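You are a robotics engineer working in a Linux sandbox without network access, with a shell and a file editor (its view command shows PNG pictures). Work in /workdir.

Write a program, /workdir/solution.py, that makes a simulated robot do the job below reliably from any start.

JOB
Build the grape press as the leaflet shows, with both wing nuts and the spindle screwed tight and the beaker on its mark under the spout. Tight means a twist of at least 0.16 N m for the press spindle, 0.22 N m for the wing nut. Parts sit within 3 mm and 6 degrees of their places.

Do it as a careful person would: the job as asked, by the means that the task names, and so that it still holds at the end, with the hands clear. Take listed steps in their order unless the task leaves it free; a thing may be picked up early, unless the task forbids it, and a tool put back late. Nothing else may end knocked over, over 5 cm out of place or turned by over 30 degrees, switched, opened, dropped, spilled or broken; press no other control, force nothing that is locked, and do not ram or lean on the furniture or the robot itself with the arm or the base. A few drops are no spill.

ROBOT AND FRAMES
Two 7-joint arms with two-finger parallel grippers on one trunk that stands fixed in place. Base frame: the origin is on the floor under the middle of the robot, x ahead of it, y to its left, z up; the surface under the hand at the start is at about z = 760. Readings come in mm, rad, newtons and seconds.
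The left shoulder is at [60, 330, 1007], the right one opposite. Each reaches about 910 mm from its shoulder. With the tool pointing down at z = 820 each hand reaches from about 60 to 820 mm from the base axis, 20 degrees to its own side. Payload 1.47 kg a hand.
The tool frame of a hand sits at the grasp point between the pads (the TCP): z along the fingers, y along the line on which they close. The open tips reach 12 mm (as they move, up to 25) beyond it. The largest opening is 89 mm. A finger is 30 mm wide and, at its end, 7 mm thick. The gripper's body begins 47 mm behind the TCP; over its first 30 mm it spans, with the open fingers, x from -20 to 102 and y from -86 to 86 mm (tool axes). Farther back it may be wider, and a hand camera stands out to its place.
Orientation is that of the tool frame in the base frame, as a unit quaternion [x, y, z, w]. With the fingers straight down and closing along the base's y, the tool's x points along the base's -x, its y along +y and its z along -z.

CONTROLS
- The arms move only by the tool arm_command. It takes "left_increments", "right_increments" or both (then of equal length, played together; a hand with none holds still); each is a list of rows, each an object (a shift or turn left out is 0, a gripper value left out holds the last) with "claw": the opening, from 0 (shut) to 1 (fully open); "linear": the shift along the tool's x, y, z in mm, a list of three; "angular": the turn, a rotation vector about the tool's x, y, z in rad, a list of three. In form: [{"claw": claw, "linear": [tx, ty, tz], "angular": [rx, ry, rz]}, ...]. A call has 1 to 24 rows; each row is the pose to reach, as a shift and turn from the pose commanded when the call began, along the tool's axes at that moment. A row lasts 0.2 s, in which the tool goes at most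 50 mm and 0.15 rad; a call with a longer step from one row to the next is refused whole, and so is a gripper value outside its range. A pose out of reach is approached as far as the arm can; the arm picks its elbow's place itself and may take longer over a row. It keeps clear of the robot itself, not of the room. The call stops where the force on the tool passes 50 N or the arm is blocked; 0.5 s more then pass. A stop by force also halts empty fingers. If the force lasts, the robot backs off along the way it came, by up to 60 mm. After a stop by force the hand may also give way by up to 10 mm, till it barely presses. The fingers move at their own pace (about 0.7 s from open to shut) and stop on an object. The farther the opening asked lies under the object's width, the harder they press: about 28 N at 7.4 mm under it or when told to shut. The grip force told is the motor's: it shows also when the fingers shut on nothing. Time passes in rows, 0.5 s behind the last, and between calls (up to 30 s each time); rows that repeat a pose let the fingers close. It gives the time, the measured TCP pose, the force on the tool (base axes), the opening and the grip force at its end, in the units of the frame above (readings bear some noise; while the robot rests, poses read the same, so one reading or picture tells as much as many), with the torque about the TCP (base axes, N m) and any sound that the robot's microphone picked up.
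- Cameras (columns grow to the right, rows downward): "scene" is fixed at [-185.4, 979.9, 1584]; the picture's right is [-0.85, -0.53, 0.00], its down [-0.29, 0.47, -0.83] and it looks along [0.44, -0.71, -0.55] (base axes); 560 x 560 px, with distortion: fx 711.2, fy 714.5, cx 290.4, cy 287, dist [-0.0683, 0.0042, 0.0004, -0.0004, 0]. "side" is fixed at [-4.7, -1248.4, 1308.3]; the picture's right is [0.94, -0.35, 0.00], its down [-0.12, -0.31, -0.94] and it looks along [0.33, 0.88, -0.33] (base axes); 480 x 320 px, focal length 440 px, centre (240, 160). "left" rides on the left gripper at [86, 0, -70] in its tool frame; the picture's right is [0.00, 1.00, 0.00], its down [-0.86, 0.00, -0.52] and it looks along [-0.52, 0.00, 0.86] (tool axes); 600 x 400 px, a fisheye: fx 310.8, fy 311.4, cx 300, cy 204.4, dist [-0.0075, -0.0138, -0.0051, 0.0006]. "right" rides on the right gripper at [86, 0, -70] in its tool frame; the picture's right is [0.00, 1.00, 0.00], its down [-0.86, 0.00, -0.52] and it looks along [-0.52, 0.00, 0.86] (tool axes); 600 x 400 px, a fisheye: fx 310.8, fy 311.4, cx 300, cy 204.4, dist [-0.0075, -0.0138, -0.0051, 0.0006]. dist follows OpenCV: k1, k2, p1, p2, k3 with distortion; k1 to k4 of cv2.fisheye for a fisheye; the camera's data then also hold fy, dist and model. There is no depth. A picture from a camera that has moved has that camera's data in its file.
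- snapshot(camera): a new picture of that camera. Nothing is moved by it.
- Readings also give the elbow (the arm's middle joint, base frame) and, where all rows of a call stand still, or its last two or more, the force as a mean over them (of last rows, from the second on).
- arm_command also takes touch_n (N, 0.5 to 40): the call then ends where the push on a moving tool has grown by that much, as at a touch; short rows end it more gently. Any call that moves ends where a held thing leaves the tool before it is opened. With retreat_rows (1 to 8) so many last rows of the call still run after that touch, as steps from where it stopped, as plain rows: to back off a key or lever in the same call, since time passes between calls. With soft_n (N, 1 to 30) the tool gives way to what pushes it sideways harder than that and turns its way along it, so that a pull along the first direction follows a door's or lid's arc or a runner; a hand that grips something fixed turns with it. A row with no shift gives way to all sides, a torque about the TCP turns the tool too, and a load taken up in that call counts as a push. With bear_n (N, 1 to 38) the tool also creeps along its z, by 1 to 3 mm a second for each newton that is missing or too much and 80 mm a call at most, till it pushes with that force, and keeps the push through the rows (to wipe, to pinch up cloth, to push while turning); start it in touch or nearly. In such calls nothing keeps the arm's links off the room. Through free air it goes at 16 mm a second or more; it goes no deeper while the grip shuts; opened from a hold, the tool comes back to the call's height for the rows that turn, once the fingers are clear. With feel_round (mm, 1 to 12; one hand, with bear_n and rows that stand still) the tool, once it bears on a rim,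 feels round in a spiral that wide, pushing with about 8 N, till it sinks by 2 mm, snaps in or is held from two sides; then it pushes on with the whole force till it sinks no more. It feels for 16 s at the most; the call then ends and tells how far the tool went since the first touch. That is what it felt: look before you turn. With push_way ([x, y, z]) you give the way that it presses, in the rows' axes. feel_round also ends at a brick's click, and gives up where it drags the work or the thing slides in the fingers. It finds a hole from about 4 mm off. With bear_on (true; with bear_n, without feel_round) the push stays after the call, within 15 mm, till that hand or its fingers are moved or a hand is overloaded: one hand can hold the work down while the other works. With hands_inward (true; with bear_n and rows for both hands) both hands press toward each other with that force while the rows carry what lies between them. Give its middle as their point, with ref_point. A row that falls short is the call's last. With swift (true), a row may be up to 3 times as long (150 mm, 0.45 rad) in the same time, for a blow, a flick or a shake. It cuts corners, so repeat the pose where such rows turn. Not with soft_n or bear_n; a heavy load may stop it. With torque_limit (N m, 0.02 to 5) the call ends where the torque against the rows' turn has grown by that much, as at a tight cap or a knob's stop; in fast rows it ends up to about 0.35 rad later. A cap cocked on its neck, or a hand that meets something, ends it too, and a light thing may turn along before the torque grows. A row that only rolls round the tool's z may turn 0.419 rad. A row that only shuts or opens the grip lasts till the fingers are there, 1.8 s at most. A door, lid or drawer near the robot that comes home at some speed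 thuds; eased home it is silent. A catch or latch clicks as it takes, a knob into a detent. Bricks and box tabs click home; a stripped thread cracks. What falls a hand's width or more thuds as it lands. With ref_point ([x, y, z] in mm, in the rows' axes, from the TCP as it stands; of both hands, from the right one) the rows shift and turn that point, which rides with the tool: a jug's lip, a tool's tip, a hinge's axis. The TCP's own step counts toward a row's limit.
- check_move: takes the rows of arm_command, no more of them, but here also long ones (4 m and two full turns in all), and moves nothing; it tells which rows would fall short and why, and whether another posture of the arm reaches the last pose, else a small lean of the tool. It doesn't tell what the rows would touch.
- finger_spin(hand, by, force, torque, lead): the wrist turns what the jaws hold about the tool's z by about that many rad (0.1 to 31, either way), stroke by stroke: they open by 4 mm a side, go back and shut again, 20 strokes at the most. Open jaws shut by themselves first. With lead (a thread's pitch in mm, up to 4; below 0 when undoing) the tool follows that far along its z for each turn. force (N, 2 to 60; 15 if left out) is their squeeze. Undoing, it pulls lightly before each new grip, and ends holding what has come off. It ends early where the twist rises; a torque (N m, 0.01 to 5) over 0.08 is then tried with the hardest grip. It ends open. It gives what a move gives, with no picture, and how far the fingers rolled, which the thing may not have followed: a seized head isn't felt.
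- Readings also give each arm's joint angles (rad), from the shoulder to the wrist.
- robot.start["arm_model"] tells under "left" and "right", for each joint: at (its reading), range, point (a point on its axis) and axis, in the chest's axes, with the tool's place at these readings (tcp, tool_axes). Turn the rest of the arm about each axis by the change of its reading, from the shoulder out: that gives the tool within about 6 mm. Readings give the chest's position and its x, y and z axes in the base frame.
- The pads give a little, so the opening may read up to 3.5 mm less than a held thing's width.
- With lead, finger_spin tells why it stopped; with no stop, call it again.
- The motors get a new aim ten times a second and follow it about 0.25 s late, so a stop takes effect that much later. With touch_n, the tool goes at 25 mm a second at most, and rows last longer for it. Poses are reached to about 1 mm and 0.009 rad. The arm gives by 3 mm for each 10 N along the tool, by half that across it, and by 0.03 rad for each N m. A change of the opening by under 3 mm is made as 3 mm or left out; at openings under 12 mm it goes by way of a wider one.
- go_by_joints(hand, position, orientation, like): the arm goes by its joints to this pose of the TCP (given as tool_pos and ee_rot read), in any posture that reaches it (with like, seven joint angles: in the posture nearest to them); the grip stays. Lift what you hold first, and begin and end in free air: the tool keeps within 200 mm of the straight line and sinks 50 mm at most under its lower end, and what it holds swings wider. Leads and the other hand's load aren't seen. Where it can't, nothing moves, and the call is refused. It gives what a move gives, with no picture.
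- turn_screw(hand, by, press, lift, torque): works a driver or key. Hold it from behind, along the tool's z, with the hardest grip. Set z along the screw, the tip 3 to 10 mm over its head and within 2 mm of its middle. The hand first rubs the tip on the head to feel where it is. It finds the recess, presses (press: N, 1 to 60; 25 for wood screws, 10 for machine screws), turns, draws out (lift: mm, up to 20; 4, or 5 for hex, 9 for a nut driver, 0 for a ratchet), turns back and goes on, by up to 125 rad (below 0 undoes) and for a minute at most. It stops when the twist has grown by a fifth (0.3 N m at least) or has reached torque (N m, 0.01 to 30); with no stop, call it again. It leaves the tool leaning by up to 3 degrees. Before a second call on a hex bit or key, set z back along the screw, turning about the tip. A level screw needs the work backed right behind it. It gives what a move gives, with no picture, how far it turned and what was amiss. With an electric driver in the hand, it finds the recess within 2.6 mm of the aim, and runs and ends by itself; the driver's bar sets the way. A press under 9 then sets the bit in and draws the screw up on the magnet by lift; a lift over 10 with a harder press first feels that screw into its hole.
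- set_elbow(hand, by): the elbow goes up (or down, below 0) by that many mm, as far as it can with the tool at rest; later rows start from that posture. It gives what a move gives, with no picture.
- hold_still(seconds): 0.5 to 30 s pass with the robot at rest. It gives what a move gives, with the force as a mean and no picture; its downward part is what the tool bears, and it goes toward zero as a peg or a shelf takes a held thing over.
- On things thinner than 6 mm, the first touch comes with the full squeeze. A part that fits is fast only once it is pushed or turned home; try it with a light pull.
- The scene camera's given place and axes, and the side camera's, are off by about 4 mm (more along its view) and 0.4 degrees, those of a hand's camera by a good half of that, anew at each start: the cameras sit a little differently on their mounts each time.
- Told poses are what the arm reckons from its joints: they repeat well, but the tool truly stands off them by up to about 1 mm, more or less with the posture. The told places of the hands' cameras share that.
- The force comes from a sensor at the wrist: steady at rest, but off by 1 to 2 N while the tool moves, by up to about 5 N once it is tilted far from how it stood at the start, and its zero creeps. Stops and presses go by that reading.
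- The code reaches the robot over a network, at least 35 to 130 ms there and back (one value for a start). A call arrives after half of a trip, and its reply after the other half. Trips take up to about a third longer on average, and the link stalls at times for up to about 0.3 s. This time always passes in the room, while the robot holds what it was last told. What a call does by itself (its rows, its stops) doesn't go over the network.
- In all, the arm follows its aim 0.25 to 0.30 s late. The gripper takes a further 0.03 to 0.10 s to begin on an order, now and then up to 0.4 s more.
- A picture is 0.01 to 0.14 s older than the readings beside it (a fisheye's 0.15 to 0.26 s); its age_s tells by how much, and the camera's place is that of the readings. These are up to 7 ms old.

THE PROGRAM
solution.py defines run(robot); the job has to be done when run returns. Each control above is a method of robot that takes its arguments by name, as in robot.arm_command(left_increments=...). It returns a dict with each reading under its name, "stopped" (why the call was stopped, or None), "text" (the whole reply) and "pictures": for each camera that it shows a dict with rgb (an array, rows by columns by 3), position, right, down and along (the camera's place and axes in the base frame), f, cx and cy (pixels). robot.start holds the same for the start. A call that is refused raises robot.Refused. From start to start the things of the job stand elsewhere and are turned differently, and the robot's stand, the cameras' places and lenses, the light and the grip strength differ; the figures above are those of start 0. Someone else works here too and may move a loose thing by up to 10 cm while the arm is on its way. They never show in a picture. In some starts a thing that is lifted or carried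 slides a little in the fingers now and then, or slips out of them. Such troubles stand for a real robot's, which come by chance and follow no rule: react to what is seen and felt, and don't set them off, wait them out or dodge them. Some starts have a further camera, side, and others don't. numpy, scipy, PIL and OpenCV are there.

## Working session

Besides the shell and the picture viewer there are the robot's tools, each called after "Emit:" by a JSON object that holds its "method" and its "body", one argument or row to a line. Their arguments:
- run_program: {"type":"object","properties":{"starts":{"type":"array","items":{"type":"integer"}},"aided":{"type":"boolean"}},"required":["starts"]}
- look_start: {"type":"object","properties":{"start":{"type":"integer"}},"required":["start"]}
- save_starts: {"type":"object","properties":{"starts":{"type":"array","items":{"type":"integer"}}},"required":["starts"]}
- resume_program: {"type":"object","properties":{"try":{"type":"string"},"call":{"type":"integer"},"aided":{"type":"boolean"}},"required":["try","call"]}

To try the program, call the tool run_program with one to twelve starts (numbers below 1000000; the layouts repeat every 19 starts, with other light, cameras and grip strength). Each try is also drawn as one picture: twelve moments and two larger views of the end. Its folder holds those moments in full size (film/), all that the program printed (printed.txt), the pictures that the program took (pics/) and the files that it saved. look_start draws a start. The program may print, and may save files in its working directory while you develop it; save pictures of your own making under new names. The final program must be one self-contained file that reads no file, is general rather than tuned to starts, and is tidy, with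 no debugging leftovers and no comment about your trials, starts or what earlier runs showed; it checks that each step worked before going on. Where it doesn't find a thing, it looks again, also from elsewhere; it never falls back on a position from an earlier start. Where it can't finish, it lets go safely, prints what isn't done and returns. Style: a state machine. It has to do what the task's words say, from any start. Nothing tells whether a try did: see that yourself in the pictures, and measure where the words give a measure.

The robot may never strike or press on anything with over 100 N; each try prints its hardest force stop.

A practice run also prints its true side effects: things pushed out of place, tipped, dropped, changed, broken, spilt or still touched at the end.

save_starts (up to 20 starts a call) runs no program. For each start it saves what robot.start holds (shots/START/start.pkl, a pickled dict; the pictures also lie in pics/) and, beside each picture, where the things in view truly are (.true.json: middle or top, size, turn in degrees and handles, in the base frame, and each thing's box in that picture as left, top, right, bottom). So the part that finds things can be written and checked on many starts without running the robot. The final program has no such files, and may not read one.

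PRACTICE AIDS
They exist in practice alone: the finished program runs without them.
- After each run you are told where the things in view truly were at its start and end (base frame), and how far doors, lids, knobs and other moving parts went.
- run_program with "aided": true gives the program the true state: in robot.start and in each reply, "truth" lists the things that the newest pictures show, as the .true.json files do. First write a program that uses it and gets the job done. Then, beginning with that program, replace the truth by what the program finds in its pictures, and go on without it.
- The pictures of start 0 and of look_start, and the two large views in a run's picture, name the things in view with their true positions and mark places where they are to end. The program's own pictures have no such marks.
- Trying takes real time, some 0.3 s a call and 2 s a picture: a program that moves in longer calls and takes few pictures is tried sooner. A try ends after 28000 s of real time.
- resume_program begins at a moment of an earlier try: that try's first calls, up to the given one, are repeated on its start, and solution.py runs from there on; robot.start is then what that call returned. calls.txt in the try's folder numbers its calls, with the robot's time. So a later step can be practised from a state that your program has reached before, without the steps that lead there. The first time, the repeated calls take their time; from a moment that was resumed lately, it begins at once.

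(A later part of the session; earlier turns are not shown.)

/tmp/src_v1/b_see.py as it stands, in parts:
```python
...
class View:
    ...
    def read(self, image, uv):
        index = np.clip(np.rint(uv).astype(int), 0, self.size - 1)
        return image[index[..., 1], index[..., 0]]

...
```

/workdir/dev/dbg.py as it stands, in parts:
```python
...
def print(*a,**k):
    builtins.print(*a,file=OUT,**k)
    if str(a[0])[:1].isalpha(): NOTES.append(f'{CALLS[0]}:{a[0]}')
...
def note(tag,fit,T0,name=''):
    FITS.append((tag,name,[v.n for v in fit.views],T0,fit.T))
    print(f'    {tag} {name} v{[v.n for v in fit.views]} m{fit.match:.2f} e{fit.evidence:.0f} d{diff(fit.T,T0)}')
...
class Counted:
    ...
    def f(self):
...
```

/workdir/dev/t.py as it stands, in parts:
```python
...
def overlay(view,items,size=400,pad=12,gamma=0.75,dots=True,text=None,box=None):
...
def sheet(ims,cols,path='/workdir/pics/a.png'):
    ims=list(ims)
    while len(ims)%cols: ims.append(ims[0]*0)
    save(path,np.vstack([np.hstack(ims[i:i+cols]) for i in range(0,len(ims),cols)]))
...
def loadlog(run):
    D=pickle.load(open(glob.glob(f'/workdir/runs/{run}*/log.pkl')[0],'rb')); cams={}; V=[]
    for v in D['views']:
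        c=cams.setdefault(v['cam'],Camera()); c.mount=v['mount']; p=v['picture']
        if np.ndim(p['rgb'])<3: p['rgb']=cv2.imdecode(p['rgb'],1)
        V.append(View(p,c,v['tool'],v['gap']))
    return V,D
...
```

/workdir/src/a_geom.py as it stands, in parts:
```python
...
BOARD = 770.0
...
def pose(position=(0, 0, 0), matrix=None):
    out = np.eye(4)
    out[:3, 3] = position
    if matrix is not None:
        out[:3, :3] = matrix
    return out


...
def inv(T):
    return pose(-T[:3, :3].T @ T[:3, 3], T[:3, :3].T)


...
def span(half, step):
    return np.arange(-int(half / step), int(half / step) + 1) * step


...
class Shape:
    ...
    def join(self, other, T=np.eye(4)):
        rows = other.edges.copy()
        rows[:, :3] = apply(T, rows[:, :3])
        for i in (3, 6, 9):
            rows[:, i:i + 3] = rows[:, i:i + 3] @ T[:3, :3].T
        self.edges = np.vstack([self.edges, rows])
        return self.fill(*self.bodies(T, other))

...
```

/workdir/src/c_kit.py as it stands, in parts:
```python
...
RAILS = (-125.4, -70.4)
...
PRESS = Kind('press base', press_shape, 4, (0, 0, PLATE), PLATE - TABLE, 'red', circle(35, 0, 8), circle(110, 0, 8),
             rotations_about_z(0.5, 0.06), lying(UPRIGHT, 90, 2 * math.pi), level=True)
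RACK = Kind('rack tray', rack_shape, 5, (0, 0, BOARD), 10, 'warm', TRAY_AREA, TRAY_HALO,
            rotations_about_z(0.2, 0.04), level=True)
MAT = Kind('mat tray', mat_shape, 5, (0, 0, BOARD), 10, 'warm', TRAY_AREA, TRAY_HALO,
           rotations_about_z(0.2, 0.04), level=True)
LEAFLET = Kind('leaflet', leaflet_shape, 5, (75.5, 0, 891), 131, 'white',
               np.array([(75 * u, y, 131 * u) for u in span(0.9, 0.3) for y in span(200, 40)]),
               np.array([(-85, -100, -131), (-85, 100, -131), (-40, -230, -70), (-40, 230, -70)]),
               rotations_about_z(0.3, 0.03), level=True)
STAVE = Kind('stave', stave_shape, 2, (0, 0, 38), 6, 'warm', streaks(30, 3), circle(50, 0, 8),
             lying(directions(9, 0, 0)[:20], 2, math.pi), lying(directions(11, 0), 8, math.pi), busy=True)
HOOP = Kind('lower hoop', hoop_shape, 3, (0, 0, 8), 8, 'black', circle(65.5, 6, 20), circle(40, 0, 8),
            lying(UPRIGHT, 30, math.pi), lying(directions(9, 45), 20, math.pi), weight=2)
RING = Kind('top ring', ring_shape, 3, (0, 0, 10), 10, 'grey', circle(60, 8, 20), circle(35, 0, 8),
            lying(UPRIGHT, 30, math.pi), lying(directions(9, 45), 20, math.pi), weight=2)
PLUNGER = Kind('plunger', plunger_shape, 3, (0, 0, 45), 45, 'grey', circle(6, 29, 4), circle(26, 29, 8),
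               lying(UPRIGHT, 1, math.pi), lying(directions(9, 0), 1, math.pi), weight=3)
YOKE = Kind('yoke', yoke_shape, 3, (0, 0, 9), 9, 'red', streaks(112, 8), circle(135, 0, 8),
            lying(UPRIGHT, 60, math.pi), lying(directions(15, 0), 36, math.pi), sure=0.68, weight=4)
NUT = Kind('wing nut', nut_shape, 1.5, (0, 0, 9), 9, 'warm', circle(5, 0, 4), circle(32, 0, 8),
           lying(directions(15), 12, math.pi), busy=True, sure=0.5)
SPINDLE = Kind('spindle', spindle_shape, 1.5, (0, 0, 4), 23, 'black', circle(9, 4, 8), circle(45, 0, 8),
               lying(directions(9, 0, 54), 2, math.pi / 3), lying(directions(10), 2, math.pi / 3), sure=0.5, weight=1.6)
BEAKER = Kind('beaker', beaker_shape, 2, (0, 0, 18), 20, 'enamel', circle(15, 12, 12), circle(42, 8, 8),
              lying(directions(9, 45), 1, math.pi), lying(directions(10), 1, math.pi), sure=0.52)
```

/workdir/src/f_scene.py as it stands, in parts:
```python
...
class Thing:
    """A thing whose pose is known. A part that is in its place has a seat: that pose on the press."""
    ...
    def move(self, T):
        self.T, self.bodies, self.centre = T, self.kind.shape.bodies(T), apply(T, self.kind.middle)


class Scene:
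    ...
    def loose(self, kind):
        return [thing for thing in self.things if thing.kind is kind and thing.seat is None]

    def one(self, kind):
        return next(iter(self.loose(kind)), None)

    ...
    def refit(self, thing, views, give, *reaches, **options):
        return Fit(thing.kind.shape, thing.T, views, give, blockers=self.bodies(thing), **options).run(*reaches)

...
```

```bash
cd /workdir; cat src/j_job.py
```

```text
# ---------------------------------------------------------------- the job

ALL_ROUND = (0.55, 0.3, 0.15, 0.5)
TWO_SIDES = (0.25, 0.25)
CLOSE_UP = (0.35, 0.45, 0.3)
FEELERS = np.vstack([np.zeros((1, 3)), circle(1.7, 0, 6), circle(3.4, 0, 10, 0.3)])
SETBACKS = 8


class Job:
    """The state machine: each state is a method that does its work and gives the next state."""

    def __init__(self, robot):
        self.robot = robot
        self.right, self.left = self.arms = [Arm(robot, 'right'), Arm(robot, 'left')]
        self.scene = Scene([arm.chain.shoulder for arm in self.arms])
        self.pilot = Pilot(self.arms, self.scene)
        self.todo = list(STEPS)
        self.arm = self.right
        self.thing = self.carry = self.hold = self.goal = self.near = None
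        self.opening, self.setbacks, self.failed = OPEN, 0, []

    def run(self, state=None):
        state = state or self.find_press
        while state:
            try:
                state = state()
            except (Trouble, self.robot.Refused) as trouble:
                print(f'{self.step.kind.name}, {state.__name__}: {trouble}')
                state = self.after_trouble(state)

    def after_trouble(self, state):
        self.setbacks += 1
        if state == self.give_up:
            return self.report
        if self.setbacks > SETBACKS:
            return self.give_up
        return state if state in (self.find_press, self.survey_mat, self.survey_rack) else self.recover

    @property
    def step(self):
        return self.todo[0]

    @property
    def press(self):
        return self.scene.one(PRESS).T

    # -- finding things

    def locate(self, kind, arm, centre, half, distance, views=()):
        """Finds one of the big things near a place, looking from more and more sides. Gives the pictures."""
        views = list(views)
        for aside in (np.zeros(3), *circle(half, 0, 4)):
            if self.scene.one(kind) or (views and self.scene.search(kind, views, centre, half, count=3)):
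                return views
            views = views[-2:] + self.pilot.look_at(centre + aside, distance, TWO_SIDES, arm)
        raise Trouble(f'the {kind.name} is nowhere to be seen')

    def calibrate(self, arm, give):
        """Puts a hand camera's mount right, and the press's pose with it."""
        views = self.pilot.look_at(apply(self.press, (0, 0, PLATE)), 280, ALL_ROUND, arm)
        fit = self.scene.fit_press(views, self.press, give, camera=arm.camera)
        if len(views) < 3 or fit.match < 0.55:
            arm.camera.mount = MOUNT.copy()
            raise Trouble(f'the {arm.name} camera has no clear view of the press')
        self.scene.move_press(fit.T)

    def survey(self, tray, arm, side, kinds, small, nooks):
        """Finds a tray beside the press and the parts on it; small ones from close by."""
        views = self.locate(tray, arm, self.press[:3, 3] + (-35, 290 * side, BOARD), 130, 330)
        T = self.scene.one(tray).T
        if tray is RACK:
            self.scene.find_staves(views)
        for kind in kinds:
            self.scene.search(kind, views, T[:3, 3], 230)
        for nook in nooks:
            views += self.pilot.look_at(apply(T, nook), 230, (0.35, 0.35), arm)
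        wanted = sum(step.kind is small for step in STEPS)
        self.scene.search(small, views, apply(T, np.mean(nooks, 0)), 170, wanted, count=4 * wanted)

    def seek(self, kind, near, likely):
        """Looks for a part from close by: in some likely poses, round a place, then all over the work table."""
        tiles = apply(self.press, grid((-110, 70), span(540, 180), [BOARD]))
        for tile in (near, *sorted(tiles, key=lambda tile: math.dist(tile, near))):
            views = self.pilot.look_at(tile, 200 + kind.radius, CLOSE_UP)
            if poses := [T for T in likely if math.dist(apply(T, kind.middle), tile) < 60]:
                fit = self.scene.recognise(kind, views, poses, (3, 3, 3, 0.1, 0.1, 0.1))
                if fit.match > kind.sure + 0.07:
                    return self.scene.note(kind, fit.T)
            for unusual in (False, True) if views else ():
                for thing in self.scene.search(kind, views, tile, 130, unusual=unusual):
                    return thing
        return None

    def find_press(self):
        views = self.locate(PRESS, self.right, np.array([520, -100, TABLE]), 250, 440)
        self.locate(LEAFLET, self.right, self.press[:3, 3] + (240, -50, TABLE), 130, 440, views)
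        self.calibrate(self.right, 5)
        return self.survey_mat

    def survey_mat(self):
        self.survey(MAT, self.right, -1, (RING, HOOP, BEAKER), NUT, [(-100, -130, BOARD), (20, -130, BOARD)])
        return self.survey_rack

    def survey_rack(self):
        self.calibrate(self.left, 1)
        self.survey(RACK, self.left, 1, (YOKE, PLUNGER), SPINDLE, [BLOCK - 20 * EZ])
        return self.next_step

    # -- from one step to the next

    def next_step(self):
        self.thing, self.carry, self.setbacks, self.failed = None, None, 0, []
        self.near = (self.scene.one(MAT if self.step.kind in (HOOP, RING, NUT, BEAKER) else RACK)).centre
        return self.plan if self.scene.loose(self.step.kind) else self.find

    def step_done(self):
        self.todo.pop(0)
        return self.next_step if self.todo else self.finish

    def find(self):
        """Forgets where the part was and looks for it anew."""
        likely = self.step.seatings(self.press) if self.carry else []
        if self.thing in self.scene.things:
            self.scene.things.remove(self.thing)
            likely.append(self.thing.T)
        self.thing = self.seek(self.step.kind, self.near, likely)
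        if self.thing is None:
            return self.give_up
        return self.seated if self.step.fits(inv(self.press) @ self.thing.T) else self.plan

    def plan(self):
        """Chooses a part, an arm and a grip: straight to its seat if the grip is firm, else by way of a perch."""
        loose = sorted(self.scene.loose(self.step.kind), key=lambda thing: math.dist(thing.centre, self.press[:3, 3]))
        place = self.step.place(self.press)
        for margin, thing in itertools.product((0.3, -1.5), [self.thing] if self.thing else loose):
            carry = Planner(self.arms, self.scene, thing, margin, self.failed).carry(place)
            if not carry or carry.grip.cost > 0.3:
                other = detour(self.arms, self.scene, thing, place, margin, self.failed)
                carry = other if other and (not carry or other.grip.cost < carry.grip.cost - 0.15) else carry
            if carry:
                self.carry, self.thing, self.arm, self.near = carry, thing, carry.arm, thing.centre
                return self.approach
        self.thing, self.near = (self.thing or loose[0]), (self.thing or loose[0]).centre
        raise Trouble('no grip fits in')

    # -- taking a part to its place

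    def approach(self):
        """Brings the open hand over the part and makes sure that the part is still there."""
        carry, thing = self.carry, self.thing
        self.opening = carry.grip.width + SLACK
        self.pilot.travel(self.arm, carry.approach[-1], carry.q_pick, self.opening)
        fit = self.scene.recognise(thing.kind, [self.arm.look()], [thing.T], (2, 2, 0.4, 1e-3, 1e-3, 1e-3), thing)
        if fit.match < 0.4 or apart(fit.T, thing.T)[0] > 4.5:
            raise Trouble('it is not where it was')
        thing.move(fit.T)
        return self.grasp

    def grasp(self):
        arm, grip = self.arm, self.carry.grip
        tool = self.thing.T @ grip.T
        self.failed.append(tool)
        arm.glide(tool @ pose((0, 0, -32)), touch_n=8)
        arm.trim()
        idle = arm.force
        free = arm.feel(tool, 5)
        if apply(inv(arm.T), tool[:3, 3])[2] > 3:
            raise Trouble('the fingers met something')
        if free and self.scene.room(self.thing).hand_clearance(shifted(tool, -2 * EZ), self.opening, 0) < 0:
            arm.feel(shifted(tool, -3 * EZ), 2.5)
        arm.jaws(0)
        if not self.grips():
            raise Trouble('the fingers did not take it')
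        self.hold = shifted(inv(grip.T), apply(inv(arm.T), tool[:3, 3]) * (1, 0, 1))
        free = arm.shift(20 * EZ, touch_n=10)
        self.make_sure_of_hold()
        print('    load', arm.force - idle)
        if not free or idle[2] - arm.force[2] > self.thing.kind.weight + 1.5:
            raise Trouble('it is caught on something')
        return self.transport

    def grips(self):
        width = self.carry.grip.width
        return max(0.45 * width, width - 6) < self.arm.gap < width + 3

    def make_sure_of_hold(self):
        if not self.grips():
            raise Trouble('it has left the fingers')

    def transport(self):
        self.pilot.travel(self.arm, self.carry.lower[-1], self.carry.q_place, None, self.thing, self.hold)
        return self.align

    def align(self):
        """Sees, in one picture, how the part sits in the fingers and where the press stands."""
        arm, thing, carry = self.arm, self.thing, self.carry
        self.make_sure_of_hold()
        view = arm.look()
        fit = fit_in_hand(thing.kind, self.hold, view)
        self.hold, self.goal = inv(view.tool) @ fit.T, carry.goal
        thing.move(fit.T)
        if carry.place.final:
            seat = inv(self.press) @ carry.goal
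            self.track_press([view])
            self.goal = self.press @ seat
        return self.seat

    def seat(self):
        """Lowers the part into its place; where it lands on a rim, tries a little aside."""
        arm, place = self.arm, self.carry.place
        tool = self.goal @ inv(self.hold)
        if apart(tool, self.carry.goal @ self.carry.grip.T)[1] > 0.35:
            raise Trouble('it has swung round in the fingers')
        arm.glide(shifted(tool, place.aside + EZ * (arm.aim[2, 3] - tool[2, 3])))
        above = place.entry + 5
        for aside in FEELERS if place.entry else FEELERS[:1]:
            ways = [place.aside + EZ * above, place.aside + 1.5 * EZ, 4 * EZ] if place.aside.any() else [EZ * above]
            if arm.glide(*[shifted(tool, aside + way) for way in ways], touch_n=6):
                arm.trim()
            height = self.push_down(tool[2, 3], self.step.push if place.final else 5)
            self.make_sure_of_hold()
            if height < (min(0.7 * place.entry, 12) or 12):
                return self.release
            above = max(above, height + 4)
            arm.shift(EZ * (above - height), touch_n=20)
        raise Trouble('it does not go in')

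    def push_down(self, bottom, force):
        """Pushes the held part down as long as it sinks. Gives how high it stays over its place."""
        arm, before = self.arm, np.inf
        while 1.0 < (height := arm.T[2, 3] - bottom) < before - 0.7:
            if before < np.inf:
                arm.aim = pose(arm.T[:3, 3], arm.aim[:3, :3])
            arm.feel(shifted(arm.aim, EZ * (bottom - 2.5 - arm.aim[2, 3])), force, 16)
            before = height
        return height

    def release(self):
        self.thing.move(self.arm.T @ self.hold)
        self.near = self.thing.centre
        self.let_go(math.dist(self.carry.leave[0][:3, 3], self.carry.leave[-1][:3, 3]))
        if not self.carry.place.final:
            self.failed = []
            return self.find
        return self.check

    def let_go(self, back=50):
        self.hold = None
        self.arm.jaws(max(self.opening, self.arm.gap))
        self.arm.glide(self.arm.aim @ pose((0, 0, -back)), pace=20)

    def check(self):
        """Looks whether the part sits in its place."""
        thing, views = self.thing, [self.arm.look()]
        for last in (False, True):
            self.track_press(views)
            fit = self.scene.recognise(thing.kind, views, [thing.T], (1.5, 1.5, 1.5, 0.03, 0.03, 0.1), thing)
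            if fit.match > 0.4 and self.step.fits(inv(self.press) @ fit.T):
                thing.move(fit.T)
                return self.seated
            views = last or self.pilot.look_at(thing.centre, 240, CLOSE_UP, self.arm)
        raise Trouble('it does not sit right')

    def track_press(self, views):
        """Follows the small shifts of the press."""
        fit = self.scene.fit_press(views, self.press, 2, self.thing)
        if fit.match < 0.3:
            raise Trouble('the press is not where it was')
        self.scene.move_press(fit.T)

    def seated(self):
        thing, step = self.thing, self.step
        thing.seat = step.nearest(inv(self.press) @ thing.T)
        thing.move(self.press @ thing.seat)
        return self.take_head if step.thread else self.step_done

    # -- screwing

    def take_head(self):
        """Brings the open hand down round the head of a nut or of the spindle."""
        thing, thread = self.thing, self.step.thread
        grip = downward((0, 0, thread.tips + finger_tip(thread.width)), 0)
        options = [(abs(arm.chain.roll(q) + 1.6) + 3 * arm.chain.strain(q) + (arm is not self.arm), arm, spin @ grip, q)
                   for arm in self.arms for spin in spins(round(2 * math.pi / thread.period))
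                   for q in arm.chain.postures(thing.T @ pose(55 * EZ) @ spin @ grip)]
        if not options:
            raise Trouble('its head is out of reach')
        _, arm, grip, q = min(options, key=lambda option: option[0])
        self.arm, self.opening = arm, thread.sweep
        self.pilot.travel(arm, thing.T @ pose(55 * EZ) @ grip, q, self.opening)
        view = arm.look()
        self.track_press([view])
        fit = self.scene.refit(thing, [view], (0.4, 0.4, 1, 0.01, 0.01, 0.1), 4, 3, 2, 2)
        if fit.match < 0.35:
            raise Trouble('its head is not where it was')
        tool = flat(*fit.T[:3, 3], yaw_of(fit.T)) @ grip
        arm.glide(shifted(tool, 30 * EZ))
        arm.trim()
        if not arm.feel(tool, 5):
            raise Trouble('the fingers met something')
        self.goal = shifted(tool, EZ * (self.step.seat[2, 3] - thread.sink - fit.T[2, 3]))
        return self.screw

    def screw(self):
        """Turns the head stroke by stroke, following the thread down, till the twist rises."""
        arm, thread = self.arm, self.step.thread
        tool, home = arm.aim, self.goal[2, 3]
        left = 2 * math.pi * ((tool[2, 3] - home) / thread.pitch + 3)
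        end = thread.period * math.floor(5 / thread.period) / 2
        while left > 0:
            self.shut_on_head()
            stroke = end - arm.roll
            rolls = np.linspace(0, stroke, math.ceil(stroke / 0.22) + 1)[1:]
            sinks = np.minimum(rolls * thread.pitch / (2 * math.pi), tool[2, 3] - home)
            poses = [tool @ pose(EZ * (sink + 1), rot(EZ * roll)) for roll, sink in zip(rolls, sinks)]
            if not arm.play(poses, torque_limit=0.13):
                arm.aim = flat(*tool[:2, 3], arm.T[2, 3], yaw_of(arm.aim) - yaw_of(tool)) @ pose(matrix=tool[:3, :3])
                return self.tighten
            left -= stroke
            tool = self.roll_back(poses[-1] @ pose(-EZ), 2 * end)
        raise Trouble('the thread does not take')

    def shut_on_head(self):
        self.arm.jaws(0)
        if abs(self.arm.gap - self.step.thread.width) > 4:
            raise Trouble('the fingers did not take its head')

    def roll_back(self, tool, angle):
        """Opens the fingers and turns them back round the head. Gives the tool's new pose."""
        self.arm.play([tool], self.opening)
        rolls = np.linspace(0, angle, math.ceil(angle / 0.4) + 1)[1:]
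        if not self.arm.play([tool @ turn(-EZ * roll) for roll in rolls]):
            raise Trouble('the fingers met something')
        return self.arm.aim

    def tighten(self):
        """Turns on in small steps till the twist is well over what is asked."""
        arm, thread = self.arm, self.step.thread
        self.roll_back(arm.aim, thread.period * max(0, math.ceil((arm.roll - 1) / thread.period)))
        arm.rest()
        idle, twists = arm.moment[2], [0, 0]
        self.shut_on_head()
        while np.mean(twists[-3:]) < thread.twist and twists[-1] < 1.7 * thread.twist:
            if arm.roll > 2.8:
                return self.screw_on
            arm.play([arm.aim @ turn(EZ * (0.05 if twists[-1] < 0.6 * thread.twist else 0.02))] * 3)
            twists.append(arm.moment[2] - idle)
        self.let_go(55)
        return self.check_home

    def screw_on(self):
        self.setbacks += 1
        if self.setbacks > SETBACKS:
            raise Trouble('it does not get tight')
        self.roll_back(self.arm.aim, math.pi)
        return self.screw

    def check_home(self):
        """Looks whether the tight part is all the way down."""
        thing, step, views = self.thing, self.step, [self.arm.look()]
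        self.track_press(views)
        fit = self.scene.recognise(thing.kind, views, step.seatings(self.press), (0.4, 0.4, 2, 0.01, 0.01, 0.15), thing)
        print('    home', fit.match, fit.T[2, 3] - (step.seat[2, 3] - step.thread.sink))
        if fit.match < 0.35 or fit.T[2, 3] > step.seat[2, 3] - step.thread.sink + 2.5:
            raise Trouble('it is tight before it is down')
        thing.seat = step.nearest(inv(self.press) @ fit.T)
        thing.move(self.press @ thing.seat)
        return self.step_done

    # -- when something goes wrong, and the end

    def recover(self):
        """Frees the hand, then takes a new look at the press and the part."""
        self.free_hand()
        views = self.pilot.look_at(apply(self.press, (0, 0, 850)), 300, CLOSE_UP) if self.setbacks % 3 == 0 else []
        if views:
            self.scene.move_press(self.scene.fit_press(views, self.press, 5, self.thing).T)
        return self.find

    def free_hand(self):
        """Puts a held part back where it was taken from, and draws the hand away."""
        arm, carry = self.arm, self.carry
        if self.hold is not None and self.grips():
            if arm.aim[2, 3] < carry.lower[-1][2, 3] and apart(arm.aim, carry.lower[0])[0] < apart(arm.aim, carry.lift[0])[0]:
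                arm.shift(EZ * (carry.lower[-1][2, 3] - arm.aim[2, 3]), touch_n=20)
            if math.dist(arm.aim[:2, 3], carry.lift[0][:2, 3]) > 8:
                self.pilot.travel(arm, carry.lift[-1], carry.q_pick, None, self.thing, self.hold)
            arm.feel(carry.lift[0], 6, 30)
        elif self.hold is not None:
            self.near = np.array([*arm.T[:2, 3], BOARD])
        if self.hold is not None or self.scene.room().clearance(placed(load_balls(arm.gap), arm.T), BERTH) < BERTH:
            self.let_go()

    def give_up(self):
        self.free_hand()
        return self.finish

    def finish(self):
        for arm in self.arms:
            self.pilot.park(arm)
        return self.report

    def report(self):
        if self.todo:
            print('Not done:', ', '.join(step.kind.name for step in self.todo))
        else:
            print('The grape press is built.')


def run(robot):
    Job(robot).run()
```

```bash
cd /workdir; cat dev/dbg.py dev/sm.sh dev/lg.sh dev/fits.py dev/ed.py dev/t.py dev/pl.py; ls runs | tail -30; ls shots | head -40; df -h /workdir | tail -1
```

```text
# ---- DEBUG
import pickle, time, os, glob
np.set_printoptions(suppress=True,precision=2,linewidth=200,legacy='1.25')
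LOG=[]; TRACE=[]; FITS=[]; CALLS=[0]; NOW=[0.0]; CK={}
import builtins
OUT=open('log.txt','w',buffering=1); NOTES=[]
def print(*a,**k):
    builtins.print(*a,file=OUT,**k)
    if str(a[0])[:1].isalpha(): NOTES.append(f'{CALLS[0]}:{a[0]}')
def show(T): return np.r_[T[:3,3],np.degrees([yaw_of(T),tilt_of(T)])].round(1)
def diff(A,B): return np.r_[A[:3,3]-B[:3,3],np.degrees(rotvec(A@inv(B)))].round(1)
_vinit=View.__init__
def _vi(self,picture,camera,tool,gap):
    _vinit(self,picture,camera,tool,gap); self.n=len(LOG)
    LOG.append(dict(picture=dict(picture,rgb=cv2.imencode('.png',np.asarray(picture['rgb']))[1]),tool=tool,gap=gap,camera=camera,call=CALLS[0]))
View.__init__=_vi
def note(tag,fit,T0,name=''):
    FITS.append((tag,name,[v.n for v in fit.views],T0,fit.T))
    print(f'    {tag} {name} v{[v.n for v in fit.views]} m{fit.match:.2f} e{fit.evidence:.0f} d{diff(fit.T,T0)}')
def wrapm(cls,name,f):
    old=getattr(cls,name); setattr(cls,name,lambda self,*a,**k:f(old,self,*a,**k))
def _refit(old,self,thing,*a,**k):
    f=old(self,thing,*a,**k)
    if len(f.views)==1 or thing.kind is not STAVE: note('refit',f,thing.T,thing.kind.name)
    return f
wrapm(Scene,'refit',_refit)
def _rec(old,self,kind,views,poses,*a,**k):
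    f=old(self,kind,views,poses,*a,**k); note('rec',f,min(poses,key=lambda T:np.dot(apart(T,f.T),(1,20))),kind.name); return f
wrapm(Scene,'recognise',_rec)
def _fp(old,self,views,T,*a,**k):
    f=old(self,views,T,*a,**k); note('press',f,T,'press base')
    if k.get('camera'): print('    mount',diff(k['camera'].mount,MOUNT),show(f.T))
    return f
wrapm(Scene,'fit_press',_fp)
def _search(old,self,kind,views,*a,**k):
    t=time.process_time(); r=old(self,kind,views,*a,**k)
    for x in r: FITS.append(('search',kind.name,[v.n for v in views],x.T,x.T))
    print(f'    search {kind.name} v{[v.n for v in views]} {k} {time.process_time()-t:.1f}s',[(x.centre.round(1),x.T[:3,2].round(2),round(math.degrees(yaw_of(x.T)))) for x in r]); return r
wrapm(Scene,'search',_search)
_fih=fit_in_hand
def fit_in_hand(kind,hold,view):
    f=_fih(kind,hold,view); FITS.append(('hand',kind.name,[view.n],view.tool@hold,f.T))
    H=inv(view.tool)@f.T; print(f'    hand {kind.name} v{view.n} m{f.match:.2f} d{diff(H,hold)}'); return f
def _take(old,self,reply,*a):
    r=old(self,reply,*a); NOW[0]=reply['time']
    extra=[l[:150] for l in self.text.split('\n') if l and not l.startswith(('left_','right_','chest','time')) and 'allow a turn' not in l and 'as much as was asked' not in l and 'amount asked' not in l]
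    if extra and CALLS[0]: print('    !',CALLS[0],extra)
    return r
wrapm(Arm,'take',_take)
def _feel(old,self,target,*a):
    r=old(self,target,*a); print(f'    feel {"free" if r else "touch"} {diff(self.T,target)[:3]} F{self.force}'); return r
wrapm(Arm,'feel',_feel)
def _play(old,self,poses,gap=None,**k):
    r=old(self,poses,gap,**k)
    if 'torque_limit' in k: print(f'    stroke {r} z{self.T[2,3]:.1f} roll {self.roll:.2f} F{self.force} M{self.moment[2]:.2f} gap{self.gap}')
    elif len(poses)==3 and poses[0] is poses[1]: print(f'{self.moment[2]:.2f}',end=' ')
    elif gap==0: print(f'    shut {self.gap} F{self.force}')
    return r
wrapm(Arm,'play',_play)
class Counted:
    def __init__(s,robot): s.r=robot; s.Refused=robot.Refused; s.start=robot.start
    def __getattr__(s,n):
        if n.startswith('__') or n=='r': raise AttributeError(n)
        f=getattr(s.r,n)
        def g(**k):
            CALLS[0]+=1
            try: r=f(**k)
            except s.Refused as e:
                print('    refused',CALLS[0],n,str(e)[:80]); TRACE.append((CALLS[0],n,k,None)); raise
            TRACE.append((CALLS[0],n,{a:(b[-1],len(b)) if a.endswith('increments') else b for a,b in k.items()},{a:b for a,b in r.items() if a not in('pictures','truth','text')})); return r
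        return g
KINDS={k.name:k for k in (PRESS,LEAFLET,RACK,MAT,STAVE,YOKE,PLUNGER,SPINDLE,RING,HOOP,BEAKER,NUT)}
def freeze(job,state):
    th=job.scene.things
    return dict(state=state,things=[(t.kind.name,t.T,t.seat) for t in th],thing=th.index(job.thing) if job.thing in th else None,
                todo=len(job.todo),arm=job.arm.name,near=job.near,opening=job.opening,goal=job.goal,phase=job.pilot.phase,active=[a.name for a in job.pilot.active],
                arms={a.name:(a.camera.mount.copy(),a.aim) for a in job.arms},start={k:job.robot.start[k] for k in ('arm_model','chest position','chest axes')})
def thaw(job,d):
    job.scene.things[:]=[Thing(KINDS[n],T) for n,T,_ in d['things']]
    for t,(_,_,seat) in zip(job.scene.things,d['things']): t.seat=seat
    job.thing=None if d['thing'] is None else job.scene.things[d['thing']]
    job.todo=STEPS[len(STEPS)-d['todo']:]; by={a.name:a for a in job.arms}
    job.arm=by[d['arm']]; job.near,job.opening,job.goal,job.pilot.phase=d['near'],d['opening'],d['goal'],d['phase']; job.pilot.active=[by[n] for n in d['active']]
    for n,(m,aim) in d['arms'].items(): by[n].camera.mount=m; by[n].aim=aim
STATES='find_press survey_mat survey_rack next_step find plan approach grasp transport align seat release check seated take_head screw tighten screw_on check_home recover give_up finish'.split()
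def trace(name):
    old=getattr(Job,name)
    def f(self):
        if name=='next_step' and STOP is not None and len(STEPS)-len(self.todo)>=STOP: return None
        if name in('survey_mat','survey_rack','next_step','find','plan','take_head','check'): CK[CALLS[0]]=freeze(self,name)
        print(f'[{CALLS[0]} t{NOW[0]:.0f} r{time.time()-T0:.0f}] {name}',f'=== {len(STEPS)-len(self.todo)} {self.step.kind.name}' if name=='next_step' else '')
        r=old(self)
        if name=='plan':
            c=self.carry; print('    %s w%.0f c%.2f/%.2f %.0f>%.0f'%(c.arm.name,c.grip.width,c.cost,c.grip.cost,np.degrees(lean(c.thing.T@c.grip.T)),np.degrees(lean(c.goal@c.grip.T))),'final' if c.place.final else 'PERCH',c.thing.centre.round(0))
        if name=='check' and self.thing: print('    off',diff(inv(self.press)@self.thing.T,self.step.nearest(inv(self.press)@self.thing.T)))
        return r
    f.__name__=name; setattr(Job,name,f)
for _n in STATES:
    if hasattr(Job,_n): trace(_n)
RESUME=None; STOP=None; T0=time.time()
def run(robot):
    robot=Counted(robot); state=None
    if RESUME:
        d=pickle.load(open(f'/workdir/runs/{RESUME[0]}/log.pkl','rb'))['ck'][RESUME[1]]; CALLS[0]=RESUME[1]
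        robot.start={**robot.start,**d['start']}
        if 'left_tool_pos' not in robot.start: robot.start={**robot.r.hold_still(seconds=0.5),**d['start']}; CALLS[0]+=1
    job=Job(robot)
    if RESUME: thaw(job,d); state=getattr(job,d['state'])
    try: job.run(state)
    finally:
        pickle.dump(dict(views=[dict(v,camera=None,mount=v['camera'].mount,cam=id(v['camera'])) for v in LOG],fits=FITS,ck=CK,trace=TRACE),open('log.pkl','wb'))
        print(f'END calls {CALLS[0]} t{NOW[0]:.0f} real {time.time()-T0:.0f} cpu {time.process_time():.0f} left {len(job.todo)}'); builtins.print(len(NOTES)-2,'troubles;',' | '.join(NOTES[-2:]))
#!/bin/bash
# sm.sh RUNPREFIX : troubles and oddities of each start
for d in /workdir/runs/$1*; do echo "== $(basename $d) $(tail -1 $d/log.txt)"; awk '/^\[[0-9]+ /{n=substr($1,2)+0} /^[a-zA-Z]/&&!/^END/{printf "%d %s; ",n,$0} /^    (!|refused)/{s=$0; sub(/^ +/,"",s); if (s~/refused/) r++; else printf "{%s} ",substr(s,1,70)} END{printf " refused:%d\n",r}' $d/log.txt | sed -E 's/the commanded pose.*measured one//g' | cut -c1-${2:-900}; done
#!/bin/bash
# lg.sh RUN from to : printed lines between call numbers, compacted
awk -v a=${2:-0} -v b=${3:-99999} '/^\[[0-9]+ /{n=substr($1,2)+0} n>=a&&n<=b' /workdir/runs/$1/log.txt | sed -E 's/ +/ /g; s/\[ /[/g; s/ \]/]/g; s/press press base/P/; s/array//g; s/ t[0-9]+ r[0-9]+\]/]/; s/-0\. /0 /g; s/ 0\. / 0 /g' | cut -c1-260 | awk '/^\[/{printf "\n%s",$0;next}{printf " |%s",$0}'; echo
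# usage: fits.py RUNDIR view[,view..] [size] : overlays of logged fits (cyan = result)
exec(open('/workdir/dev/t.py').read())
KINDS={k.name:k for k in (PRESS,LEAFLET,RACK,MAT,STAVE,YOKE,PLUNGER,SPINDLE,RING,HOOP,BEAKER,NUT)}
V,D=loadlog(sys.argv[1]); ims=[]; size=int(sys.argv[3]) if len(sys.argv)>3 else 450
for tok in sys.argv[2].split(','):
    full=tok.endswith('f'); n=int(tok.rstrip('f'))
    fs=[f for f in D['fits'] if n in f[2] and (full or f[1] not in('press base','leaflet','rack tray','mat tray'))]
    items=[(KINDS[f[1]].shape,f[4]) for f in fs]
    if full or not items: ims.append(overlay(V[n],[],size,box=(100,0,500,400),text=tok))
    else: ims.append(overlay(V[n],items,size,pad=25,text=tok+' '+fs[0][0]))
sheet(ims,min(len(ims),1800//size))
def sub(path, old, new, count=1):
    path=path if '/' in path else next(__import__('pathlib').Path('/workdir/src').glob(path+'*.py'))
    s=open(path).read()
    assert old in s, (path, old[:70])
    open(path,'w').write(s.replace(old,new,count))
def cut(path, start, end, new):
    path=next(__import__('pathlib').Path('/workdir/src').glob(path+'*.py'))
    s=open(path).read(); i=s.index(start); j=s.index(end,i) if end else len(s)
    open(path,'w').write(s[:i]+new+s[j:])
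import glob,pickle,sys,time
sys.path.insert(0,'/workdir/dev')
import os
for _f in sorted(glob.glob('/workdir/src/*.py')): exec(compile(open(_f).read(),_f,'exec'))
np.set_printoptions(suppress=True,precision=2,linewidth=200)
def save(path,rgb): cv2.imwrite(path,cv2.cvtColor(np.ascontiguousarray(rgb),cv2.COLOR_RGB2BGR))
def survey(s,told=False):
    f=glob.glob(f'/workdir/runs/00[67]_start{s}/e.pkl')[0]
    L=pickle.load(open(f,'rb')); cams={'l':Camera(),'r':Camera()}; V={}
    for tag,p,tp,tR,gap in L[2:-1]:
        tool=pose(tp,tR)
        if told: tool=frame(p['position'],p['along'],p['right'])@inv(MOUNT)
        V[tag]=View(p,cams['l' if tag[0] in 'ls' else 'r'],tool,gap)
    return V,cams,L[-1][1]
def overlay(view,items,size=400,pad=12,gamma=0.75,dots=True,text=None,box=None):
    pts=[]
    for shape,T in items:
        rows=shape.seen_from(apply(inv(T),view.pose[:3,3])); pts.append(view.project(apply(T,rows[:,:3])))
    uv=np.vstack(pts) if pts else np.zeros((0,2))
    if box is None:
        lo=np.clip(uv.min(0)-pad,0,[560,360]); hi=np.clip(uv.max(0)+pad,40,[600,400])
    else: lo,hi=np.array(box[:2],float),np.array(box[2:],float)
    s=size/max(hi-lo); mid=(lo+hi)/2
    A=np.array([[s,0,size/2-s*mid[0]],[0,s,size/2-s*mid[1]]])
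    im=cv2.warpAffine((255*(view.rgb/255.)**gamma).astype(np.uint8),A,(size,size),flags=cv2.INTER_CUBIC)
    if dots:
        for u in uv@A[:,:2].T+A[:,2]: cv2.circle(im,tuple(int(x) for x in np.round(u*8)),7,(0,255,255),-1,cv2.LINE_AA,3)
    if text: cv2.putText(im,text,(4,16),0,0.5,(255,255,255),1,cv2.LINE_AA)
    return im
def sheet(ims,cols,path='/workdir/pics/a.png'):
    ims=list(ims)
    while len(ims)%cols: ims.append(ims[0]*0)
    save(path,np.vstack([np.hstack(ims[i:i+cols]) for i in range(0,len(ims),cols)]))
def show(T): return np.r_[T[:3,3],np.degrees([yaw_of(T),tilt_of(T)])]
def loadlog(run):
    D=pickle.load(open(glob.glob(f'/workdir/runs/{run}*/log.pkl')[0],'rb')); cams={}; V=[]
    for v in D['views']:
        c=cams.setdefault(v['cam'],Camera()); c.mount=v['mount']; p=v['picture']
        if np.ndim(p['rgb'])<3: p['rgb']=cv2.imdecode(p['rgb'],1)
        V.append(View(p,c,v['tool'],v['gap']))
    return V,D
def diff(A,B): return np.r_[A[:3,3]-B[:3,3],np.degrees(rotvec(A@inv(B)))]
from scipy.optimize import least_squares
def pfit(build,par,free,sets,reaches=(4,3,2,2,1.5),blockers=None,fitpose=True):
    """sets: list of [T, views]; shape parameters shared"""
    par=dict(par)
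    for reach in reaches:
        sh=build(par); E=sh.edges
        J=np.array([(build(dict(par,**{k:par[k]+1e-3})).edges[:,:3]-E[:,:3])/1e-3 for k in free]).reshape(len(free),len(E),3)
        A=[];b=[];w=[]; n=len(free)+6*len(sets)
        for j,(T,views) in enumerate(sets):
            for v in views:
                eye=apply(inv(T),v.pose[:3,3]); idx=np.nonzero(sh.facing(eye))[0]
                for s in sh.solids: idx=idx[~s.hides(E[idx,:3],eye)]
                idx=idx[v.shows(apply(T,E[idx,:3]),blockers[j] if blockers else ())]
                if not len(idx): continue
                P=apply(T,E[idx,:3]); W=E[idx,3:6]@T[:3,:3].T; uv=v.project(P); al=unit(v.project(P+W)-uv)
                off,cl=v.nearest_edges(uv,al,reach); N=np.cross(unit(P-v.pose[:3,3]),W); ln=np.linalg.norm(N,axis=1); N=unit(N)
                N=N*((v.project(P+N)-uv)*al[:,::-1]*(-1,1)).sum(1)[:,None]
                r=np.zeros((len(P),n)); r[:,:len(free)]=np.einsum('knj,nj->nk',J[:,idx]@T[:3,:3].T,N)
                if fitpose: r[:,len(free)+6*j:len(free)+6*j+6]=np.hstack([N,np.cross(P-T[:3,3],N)/20])
                A.append(r);b.append(off);w.append(cl*ln)
        A=np.vstack(A);b=np.concatenate(b);w=np.concatenate(w);x=np.zeros(n)
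        for i in range(5):
            t=w/(1+((A@x-b)/(0.15+reach/5))**2); x=np.linalg.solve(A.T@(A*t[:,None])+np.eye(n)*1.0,A.T@(b*t))
        for k,d in zip(free,x): par[k]+=d
        for j,s in enumerate(sets): s[0]=nudged(s[0],x[len(free)+6*j:len(free)+6*j+6]*[1,1,1,.05,.05,.05],s[0][:3,3])
    print({k:round(float(par[k]),2) for k in free},'med',np.median(np.abs(A@x-b)[w>0.2]).round(2))
    return par
def calib(s):
    V,cams,tr=survey(s,True); b=[t for t in tr if t['name']=='grape press base'][0]
    a=math.radians(b['yaw']+90); T0=flat(b['centre'][0]+30*math.cos(a),b['centre'][1]+30*math.sin(a),0,a)
    f=Fit(PRESS.shape,T0,[V[k] for k in('p0','p1','p2','r0','r1')],(5,5,.5,1e-3,1e-3,.1),camera=cams['r']).run(5,4,3,2,2,1.5)
    g=Fit(PRESS.shape,f.T,[V[k] for k in('l0','l1','s0','s1')],(1,1,.3,1e-3,1e-3,.003),camera=cams['l']).run(6,5,4,3,2,2,1.5)
    return V,f.T,tr
np.set_printoptions(legacy='1.25')
exec(open('/workdir/dev/t.py').read())
class FA:
    def __init__(s,st,name):
        s.name=name; chest=pose(st['chest position'],np.array(st['chest axes']).T); s.chain=Chain(st['arm_model'][name],chest)
KINDS={k.name:k for k in (PRESS,LEAFLET,RACK,MAT,STAVE,YOKE,PLUNGER,SPINDLE,RING,HOOP,BEAKER,NUT)}
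def scene(s):
    st=pickle.load(open(f'/workdir/shots/{s%19}/start.pkl','rb')); arms=[FA(st,'right'),FA(st,'left')]
    sc=Scene([a.chain.shoulder for a in arms]); sc.things=[Thing(KINDS[n],T) for n,T in pickle.load(open(f'/tmp/scene{s}.pkl','rb'))]
    return arms,sc,sc.one(PRESS).T
def upto(sc,P,kind):
    for step in STEPS:
        if step.kind is kind: return step
        th=sc.one(step.kind)
        if th: th.move(P@step.seat); th.seat=step.seat
def why(arms,sc,th,place,n=25):
    pl=Planner(arms,sc,th); seen={}
    for base,pinch,k,goal in pl.options(place):
        key=(PINCHES[th.kind].index(pinch),k); r=seen.setdefault(key,dict(low=round(np.degrees(lean(th.T@pinch.T@Pinch.TURNS[k]))),high=round(np.degrees(lean(goal@pinch.T@Pinch.TURNS[k]))),best=-99,pick=0,own=0,goal=0,ikp=set(),ikg=set(),ways=0,post=0))
        for g in pinch.grips(k):
            gap=g.width+SLACK; c=pl.clearance(pl.room,th.T@g.T,gap); r['best']=round(max(r['best'],c),1)
            if c<1: continue
            r['pick']+=1
            if pl.clearance(pl.own,g.T,gap)<1: continue
            r['own']+=1
            if pl.clearance(pl.room,goal@g.T,gap)<1: continue
            r['goal']+=1
            r['ikp']|={a.name[0] for a in arms if pl.postures(a,th.T@g.T)}; r['ikg']|={a.name[0] for a in arms if pl.postures(a,goal@g.T)}
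            if r['ways']<3:
                h=pl.ways(g,th.T,np.zeros(3)); t=pl.ways(g,goal,place.aside); r['w']=(bool(h),bool(t)); r['ways']+=bool(h and t)
                if h and t: r['p']=[(bool(pl.posture(a,*h)),bool(pl.posture(a,*t[::-1]))) for a in arms]
            break
    for k,r in list(seen.items())[:n]: print(k,r)
007_start16
007_start17
007_start18
008_start0
009_start0
010_start0
011_start15
012_start15
013_start15
014_start15
015_start0
016_start0
017_start0
017_start15
017_start2
018_start15
019_start15
020_start15
021_start19
021_start20
021_start21
021_start22
021_start23
021_start24
021_start25
021_start26
021_start27
021_start28
021_start29
021_start30
0
1
10
11
12
13
14
15
16
17
18
2
3
4
5
6
7
8
9
/dev/vda        252G  3.3G   78G   4% /
```

```bash
cd /workdir; dev/lg.sh 021_start20 0 75 | cut -c1-1200; dev/lg.sh 021_start28 0 75 | cut -c1-1200; ls runs/021_start20 runs/021_start20/film; cat runs/021_start20/printed.txt | head -30
```

```text
[0] find_press  | search press base v[0, 1] {'count': 3} 1.0s [(([494.9, -125.7, 833.8]), ([-0., -0., 1.]), 3)] | search leaflet v[0, 1] {'count': 3} 0.2s [(([725.2, -119.8, 891.]), ([-0., -0., 1.]), 0)] | P v[2, 3, 4, 5] m0.85 e5630 d[1.4 -0.2 0 0 0 -0.] | mount [1.1 0.7 -2.5 -0.1 -0.3 0.] [496.3 -125.9 -0.3 2.9 0.]
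[21] survey_mat  | search mat tray v[6, 7] {'count': 3} 0.3s [(([452.7, -409.5, 769.8]), ([0., 0., 1.]), 0)] | search top ring v[6, 7] {} 0.5s [(([531.1, -372. , 779.7]), ([0., 0., 1.]), 90)] | search lower hoop v[6, 7] {} 0.6s [(([375. , -371.9, 777.8]), ([0., -0., 1.]), 90)] | search beaker v[6, 7] {} 0.8s [(([516. , -524. , 789.8]), ([-0., 0., 1.]), 7)] | search wing nut v[6, 7, 8, 9, 10, 11] {'count': 8} 9.6s [(([348.1, -495. , 780.]), ([-0.41, 0.91, -0.08]), -154), (([351.6, -556.3, 768.7]), ([-0.9 , -0.44, 0.01]), 116)]
[39] survey_rack  | P v[12, 13, 14, 15] m0.87 e5841 d[1. 1.1 0 0 0 0.3] | mount [-2.9 -0.1 -1.8 -0.1 0 0.] [497.3 -124.8 -0.3 3.2 0.1] | search rack tray v[16, 17] {'count': 3} 0.6s [(([457.3, 159.3, 769.9]), ([0., -0., 1.]), 1)] | search yoke v[16, 17] {} 1.6s [(([447.4, 159.1, 778.8]), ([0., 0., 1.]), 1)] | search plunger v[16, 17] {} 0.3s [(([567.5, 267.6, 814.8]), ([-0., -0., 1.]), 1)] | search spindle v[16, 17, 18, 19] {'count': 4} 2.5s [(([543.5, 60.9, 795.5]), ([-0.94, -0.33, -0.01]), -71)]
[65] next_step === 0 stave
[65] plan  | right w9 c0.09/0.09 0>0 final [389. 54. 808.]
[65] approach  | rec stave v[20] m0.80 e79 d[-0.3 -0.4 0 0 0 -0.]
[72] grasp  | feel free [-0.7 -0.3 -0.6] F[0.2 -0.1 0.3] | shut 8.8 F[0.6 -0.5 0.6] | load [0.1 -0.4 -0.5]

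[0] find_press  | search press base v[0, 1] {'count': 3} 1.2s [(([452.7, -70.7, 834.]), ([-0., 0., 1.]), 0)] | search leaflet v[0, 1] {'count': 3} 0.2s [(([661.8, -57.4, 891.1]), ([0., 0., 1.]), 1)] | P v[2, 3, 4, 5] m0.87 e5846 d[0.3 1.3 0 0. 0 0.1] | mount [1.4 0.5 -0.4 0 0.3 -0.1] [453. -69.4 0 0 0.]
[19] survey_mat  | search mat tray v[6, 7] {'count': 3} 0.3s [(([408.7, -376.6, 769.9]), ([-0., 0., 1.]), 1)] | search top ring v[6, 7] {} 0.4s [(([486.1, -337. , 779.8]), ([0., 0., 1.]), 91)] | search lower hoop v[6, 7] {} 0.6s [(([275.6, -328.9, 777.8]), ([0., 0., 1.]), 70)] | search beaker v[6, 7] {} 0.7s [(([476.5, -492.1, 789.9]), ([0., 0., 1.]), 4)] | search wing nut v[6, 7, 8, 9, 10, 11] {'count': 8} 10.1s [(([346. , -472.6, 780.]), ([-0.91, -0.41, -0.07]), -64), (([275.6, -499.8, 780.]), ([0.82, 0.57, -0.09]), 126)]
[37] survey_rack  | P v[12, 13, 14, 15] m0.78 e4730 d[0.4 -0.8 -0.1 0 0 0.2] | mount [5. 2. -5.5 -0.1 -0.1 -0.2] [453.4 -70.2 -0.2 0.1 0.] | search rack tray v[16, 17] {'count': 3} 0.6s [(([397.9, 222. , 769.9]), ([0., 0., 1.]), 0)] | search yoke v[16, 17] {} 1.8s [(([387.8, 222. , 778.8]), ([0., -0., 1.]), 0)] | search plunger v[16, 17] {} 0.3s [(([512.6, 276.6, 814.9]), ([-0., 0., 1.]), -5)] | search spindle v[16, 17, 18, 19] {'count': 4} 2.7s [(([496.9, 114.1, 796.4]), ([0.77, -0.52, 0.35]), 68)]
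[63] next_step === 0 stave
[63] plan  | right w9 c0.09/0.09 0>0 final [328. 118. 808.]
[63] approach  | rec stave v[20] m0.82 e82 d[-0.9 1.3 0.1 0 0 -0.]
[70] grasp  | feel free [0. 0.7 0.2] F[0.4 -0.1 0.3] | shut 9.2 F[0.4 0 0.3] | load [-0.2 0.2 0.]
[75] transport 
runs/021_start20:
calls.txt
film
film.png
log.pkl
log.txt
pics
printed.txt
solution.py

runs/021_start20/film:
00_0s.png
01_23s.png
02_68s.png
03_89s.png
04_126s.png
05_158s.png
06_228s.png
07_284s.png
08_397s.png
09_497s.png
10_660s.png
11_696s.png
0 troubles; 415:Not done: | 415:END calls 415 t696 real 676 cpu 117 left 9
```

View /workdir/start0/pics/000_scene.png

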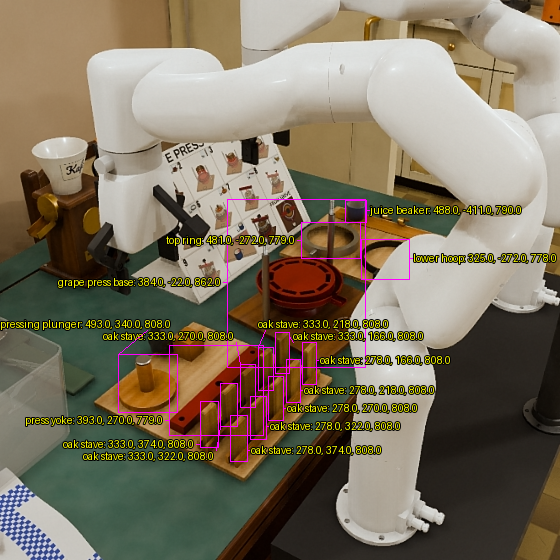

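```bash
cd /workdir; cat > /tmp/q1.py <<'E'
exec(open('/workdir/dev/t.py').read())
KINDS={k.name:k for k in (PRESS,LEAFLET,RACK,MAT,STAVE,YOKE,PLUNGER,SPINDLE,RING,HOOP,BEAKER,NUT)}
ims=[]
for s in range(19,31):
    V,D=loadlog(f'021_start{s}')
    ck=[c for c in D['ck'].values() if c['state']=='next_step'][0]
    sc=Scene([np.array([60,330,1007]),np.array([60,-330,1007])]); sc.things=[Thing(KINDS[n],T) for n,T,_ in ck['things'] if n!='stave']
    vs=[f[2] for f in D['fits'] if f[1]=='rack tray'][0]; views=[V[i] for i in vs]
    rack=sc.one(RACK).T; out=[]
    for st in [sc.note(STAVE, rack @ pose((x, y, BOARD))) for x in RAILS for y in span(104, 52)]:
        fit=sc.refit(st, views, (1, 4, 0.3, 1e-3, 1e-3, 1e-3), 6, 4, 3, 2)
        out.append('%.2f/%.0f(%.0f)'%(fit.match,fit.evidence,(inv(st.T)@fit.T)[1,3])); st.move(fit.T)
    print(s,vs,' '.join(out))
    if s in(20,28):
        for v in views: ims.append(overlay(v,[(STAVE.shape,t.T) for t in sc.loose(STAVE)],450))
sheet(ims,4)
E
OPENBLAS_NUM_THREADS=1 timeout -s INT 500 python3 /tmp/q1.py
```

```text
Traceback (most recent call last):
  File "/tmp/q1.py", line 6, in <module>
    ck=[c for c in D['ck'].values() if c['state']=='next_step'][0]
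       ~~~~~~~~~~~~~~~~~~~~~~~~~~~~~~~~~~~~~~~~~~~~~~~~~~~~~~~~^^^
IndexError: list index out of range
```

```bash
cd /workdir; sed -i "s/c\['state'\]=='next_step'/c['state']=='plan'/" /tmp/q1.py; OPENBLAS_NUM_THREADS=1 timeout -s INT 500 python3 /tmp/q1.py
```

```text
19 [16, 17] 0.56/50(-0) 0.58/74(-0) 0.65/109(0) 0.65/115(-0) 0.68/129(-0) 0.60/75(-0) 0.62/85(-0) 0.70/122(-0) 0.69/125(0) 0.68/84(0)
20 [16, 17] 0.73/150(-0) 0.73/154(-0) 0.75/161(-0) 0.77/158(0) 0.30/0(1) 0.67/113(-0) 0.74/140(-0) 0.66/109(-0) 0.72/141(-0) 0.70/107(0)
21 [16, 17] 0.71/113(-0) 0.77/87(-0) 0.67/118(-0) 0.66/118(-0) 0.70/140(-0) 0.69/116(-0) 0.67/88(-0) 0.73/127(-0) 0.77/151(-0) 0.80/161(-0)
22 [16, 17] 0.70/106(0) 0.70/91(-0) 0.62/92(-0) 0.69/130(-0) 0.68/127(0) 0.65/114(-0) 0.68/110(-0) 0.72/142(-0) 0.67/130(0) 0.72/158(-0)
23 [16, 17] 0.72/143(-0) 0.72/72(-0) 0.70/130(-0) 0.70/136(0) 0.77/171(-0) 0.74/155(-0) 0.69/107(-0) 0.67/112(0) 0.73/151(0) 0.80/189(0)
24 [16, 17] 0.63/72(-0) 0.65/96(-0) 0.63/97(-0) 0.66/116(0) 0.74/153(-0) 0.67/124(-0) 0.70/123(-0) 0.75/158(-0) 0.70/145(-0) 0.74/165(-0)
25 [16, 17] 0.53/35(0) 0.51/46(0) 0.58/70(-0) 0.62/96(-0) 0.70/136(-0) 0.55/55(-0) 0.58/70(0) 0.65/92(0) 0.72/134(0) 0.69/125(-0)
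26 [16, 17] 0.65/83(-0) 0.65/104(0) 0.68/126(0) 0.74/157(0) 0.78/179(0) 0.57/63(-0) 0.69/116(-0) 0.65/110(0) 0.68/132(0) 0.83/115(0)
27 [16, 17] 0.63/77(-0) 0.56/38(-0) 0.59/80(-0) 0.61/97(-0) 0.63/106(0) 0.69/120(-0) 0.60/72(0) 0.65/104(0) 0.69/125(0) 0.76/152(-0)
28 [16, 17] 0.51/50(-0) 0.37/-4(-0) 0.46/30(-0) 0.48/37(1) 0.54/69(0) 0.53/59(0) 0.44/16(0) 0.52/51(0) 0.51/50(0) 0.64/114(-0)
29 [16, 17] 0.61/93(-0) 0.55/41(-0) 0.58/74(-0) 0.58/79(0) 0.66/120(0) 0.61/103(-0) 0.58/73(-0) 0.62/99(-0) 0.55/74(1) 0.61/107(0)
30 [16, 17] 0.67/117(-0) 0.63/53(-0) 0.67/118(-0) 0.69/131(-0) 0.76/162(-0) 0.74/153(-0) 0.72/122(-0) 0.66/111(-0) 0.67/125(0) 0.72/148(-0)
```

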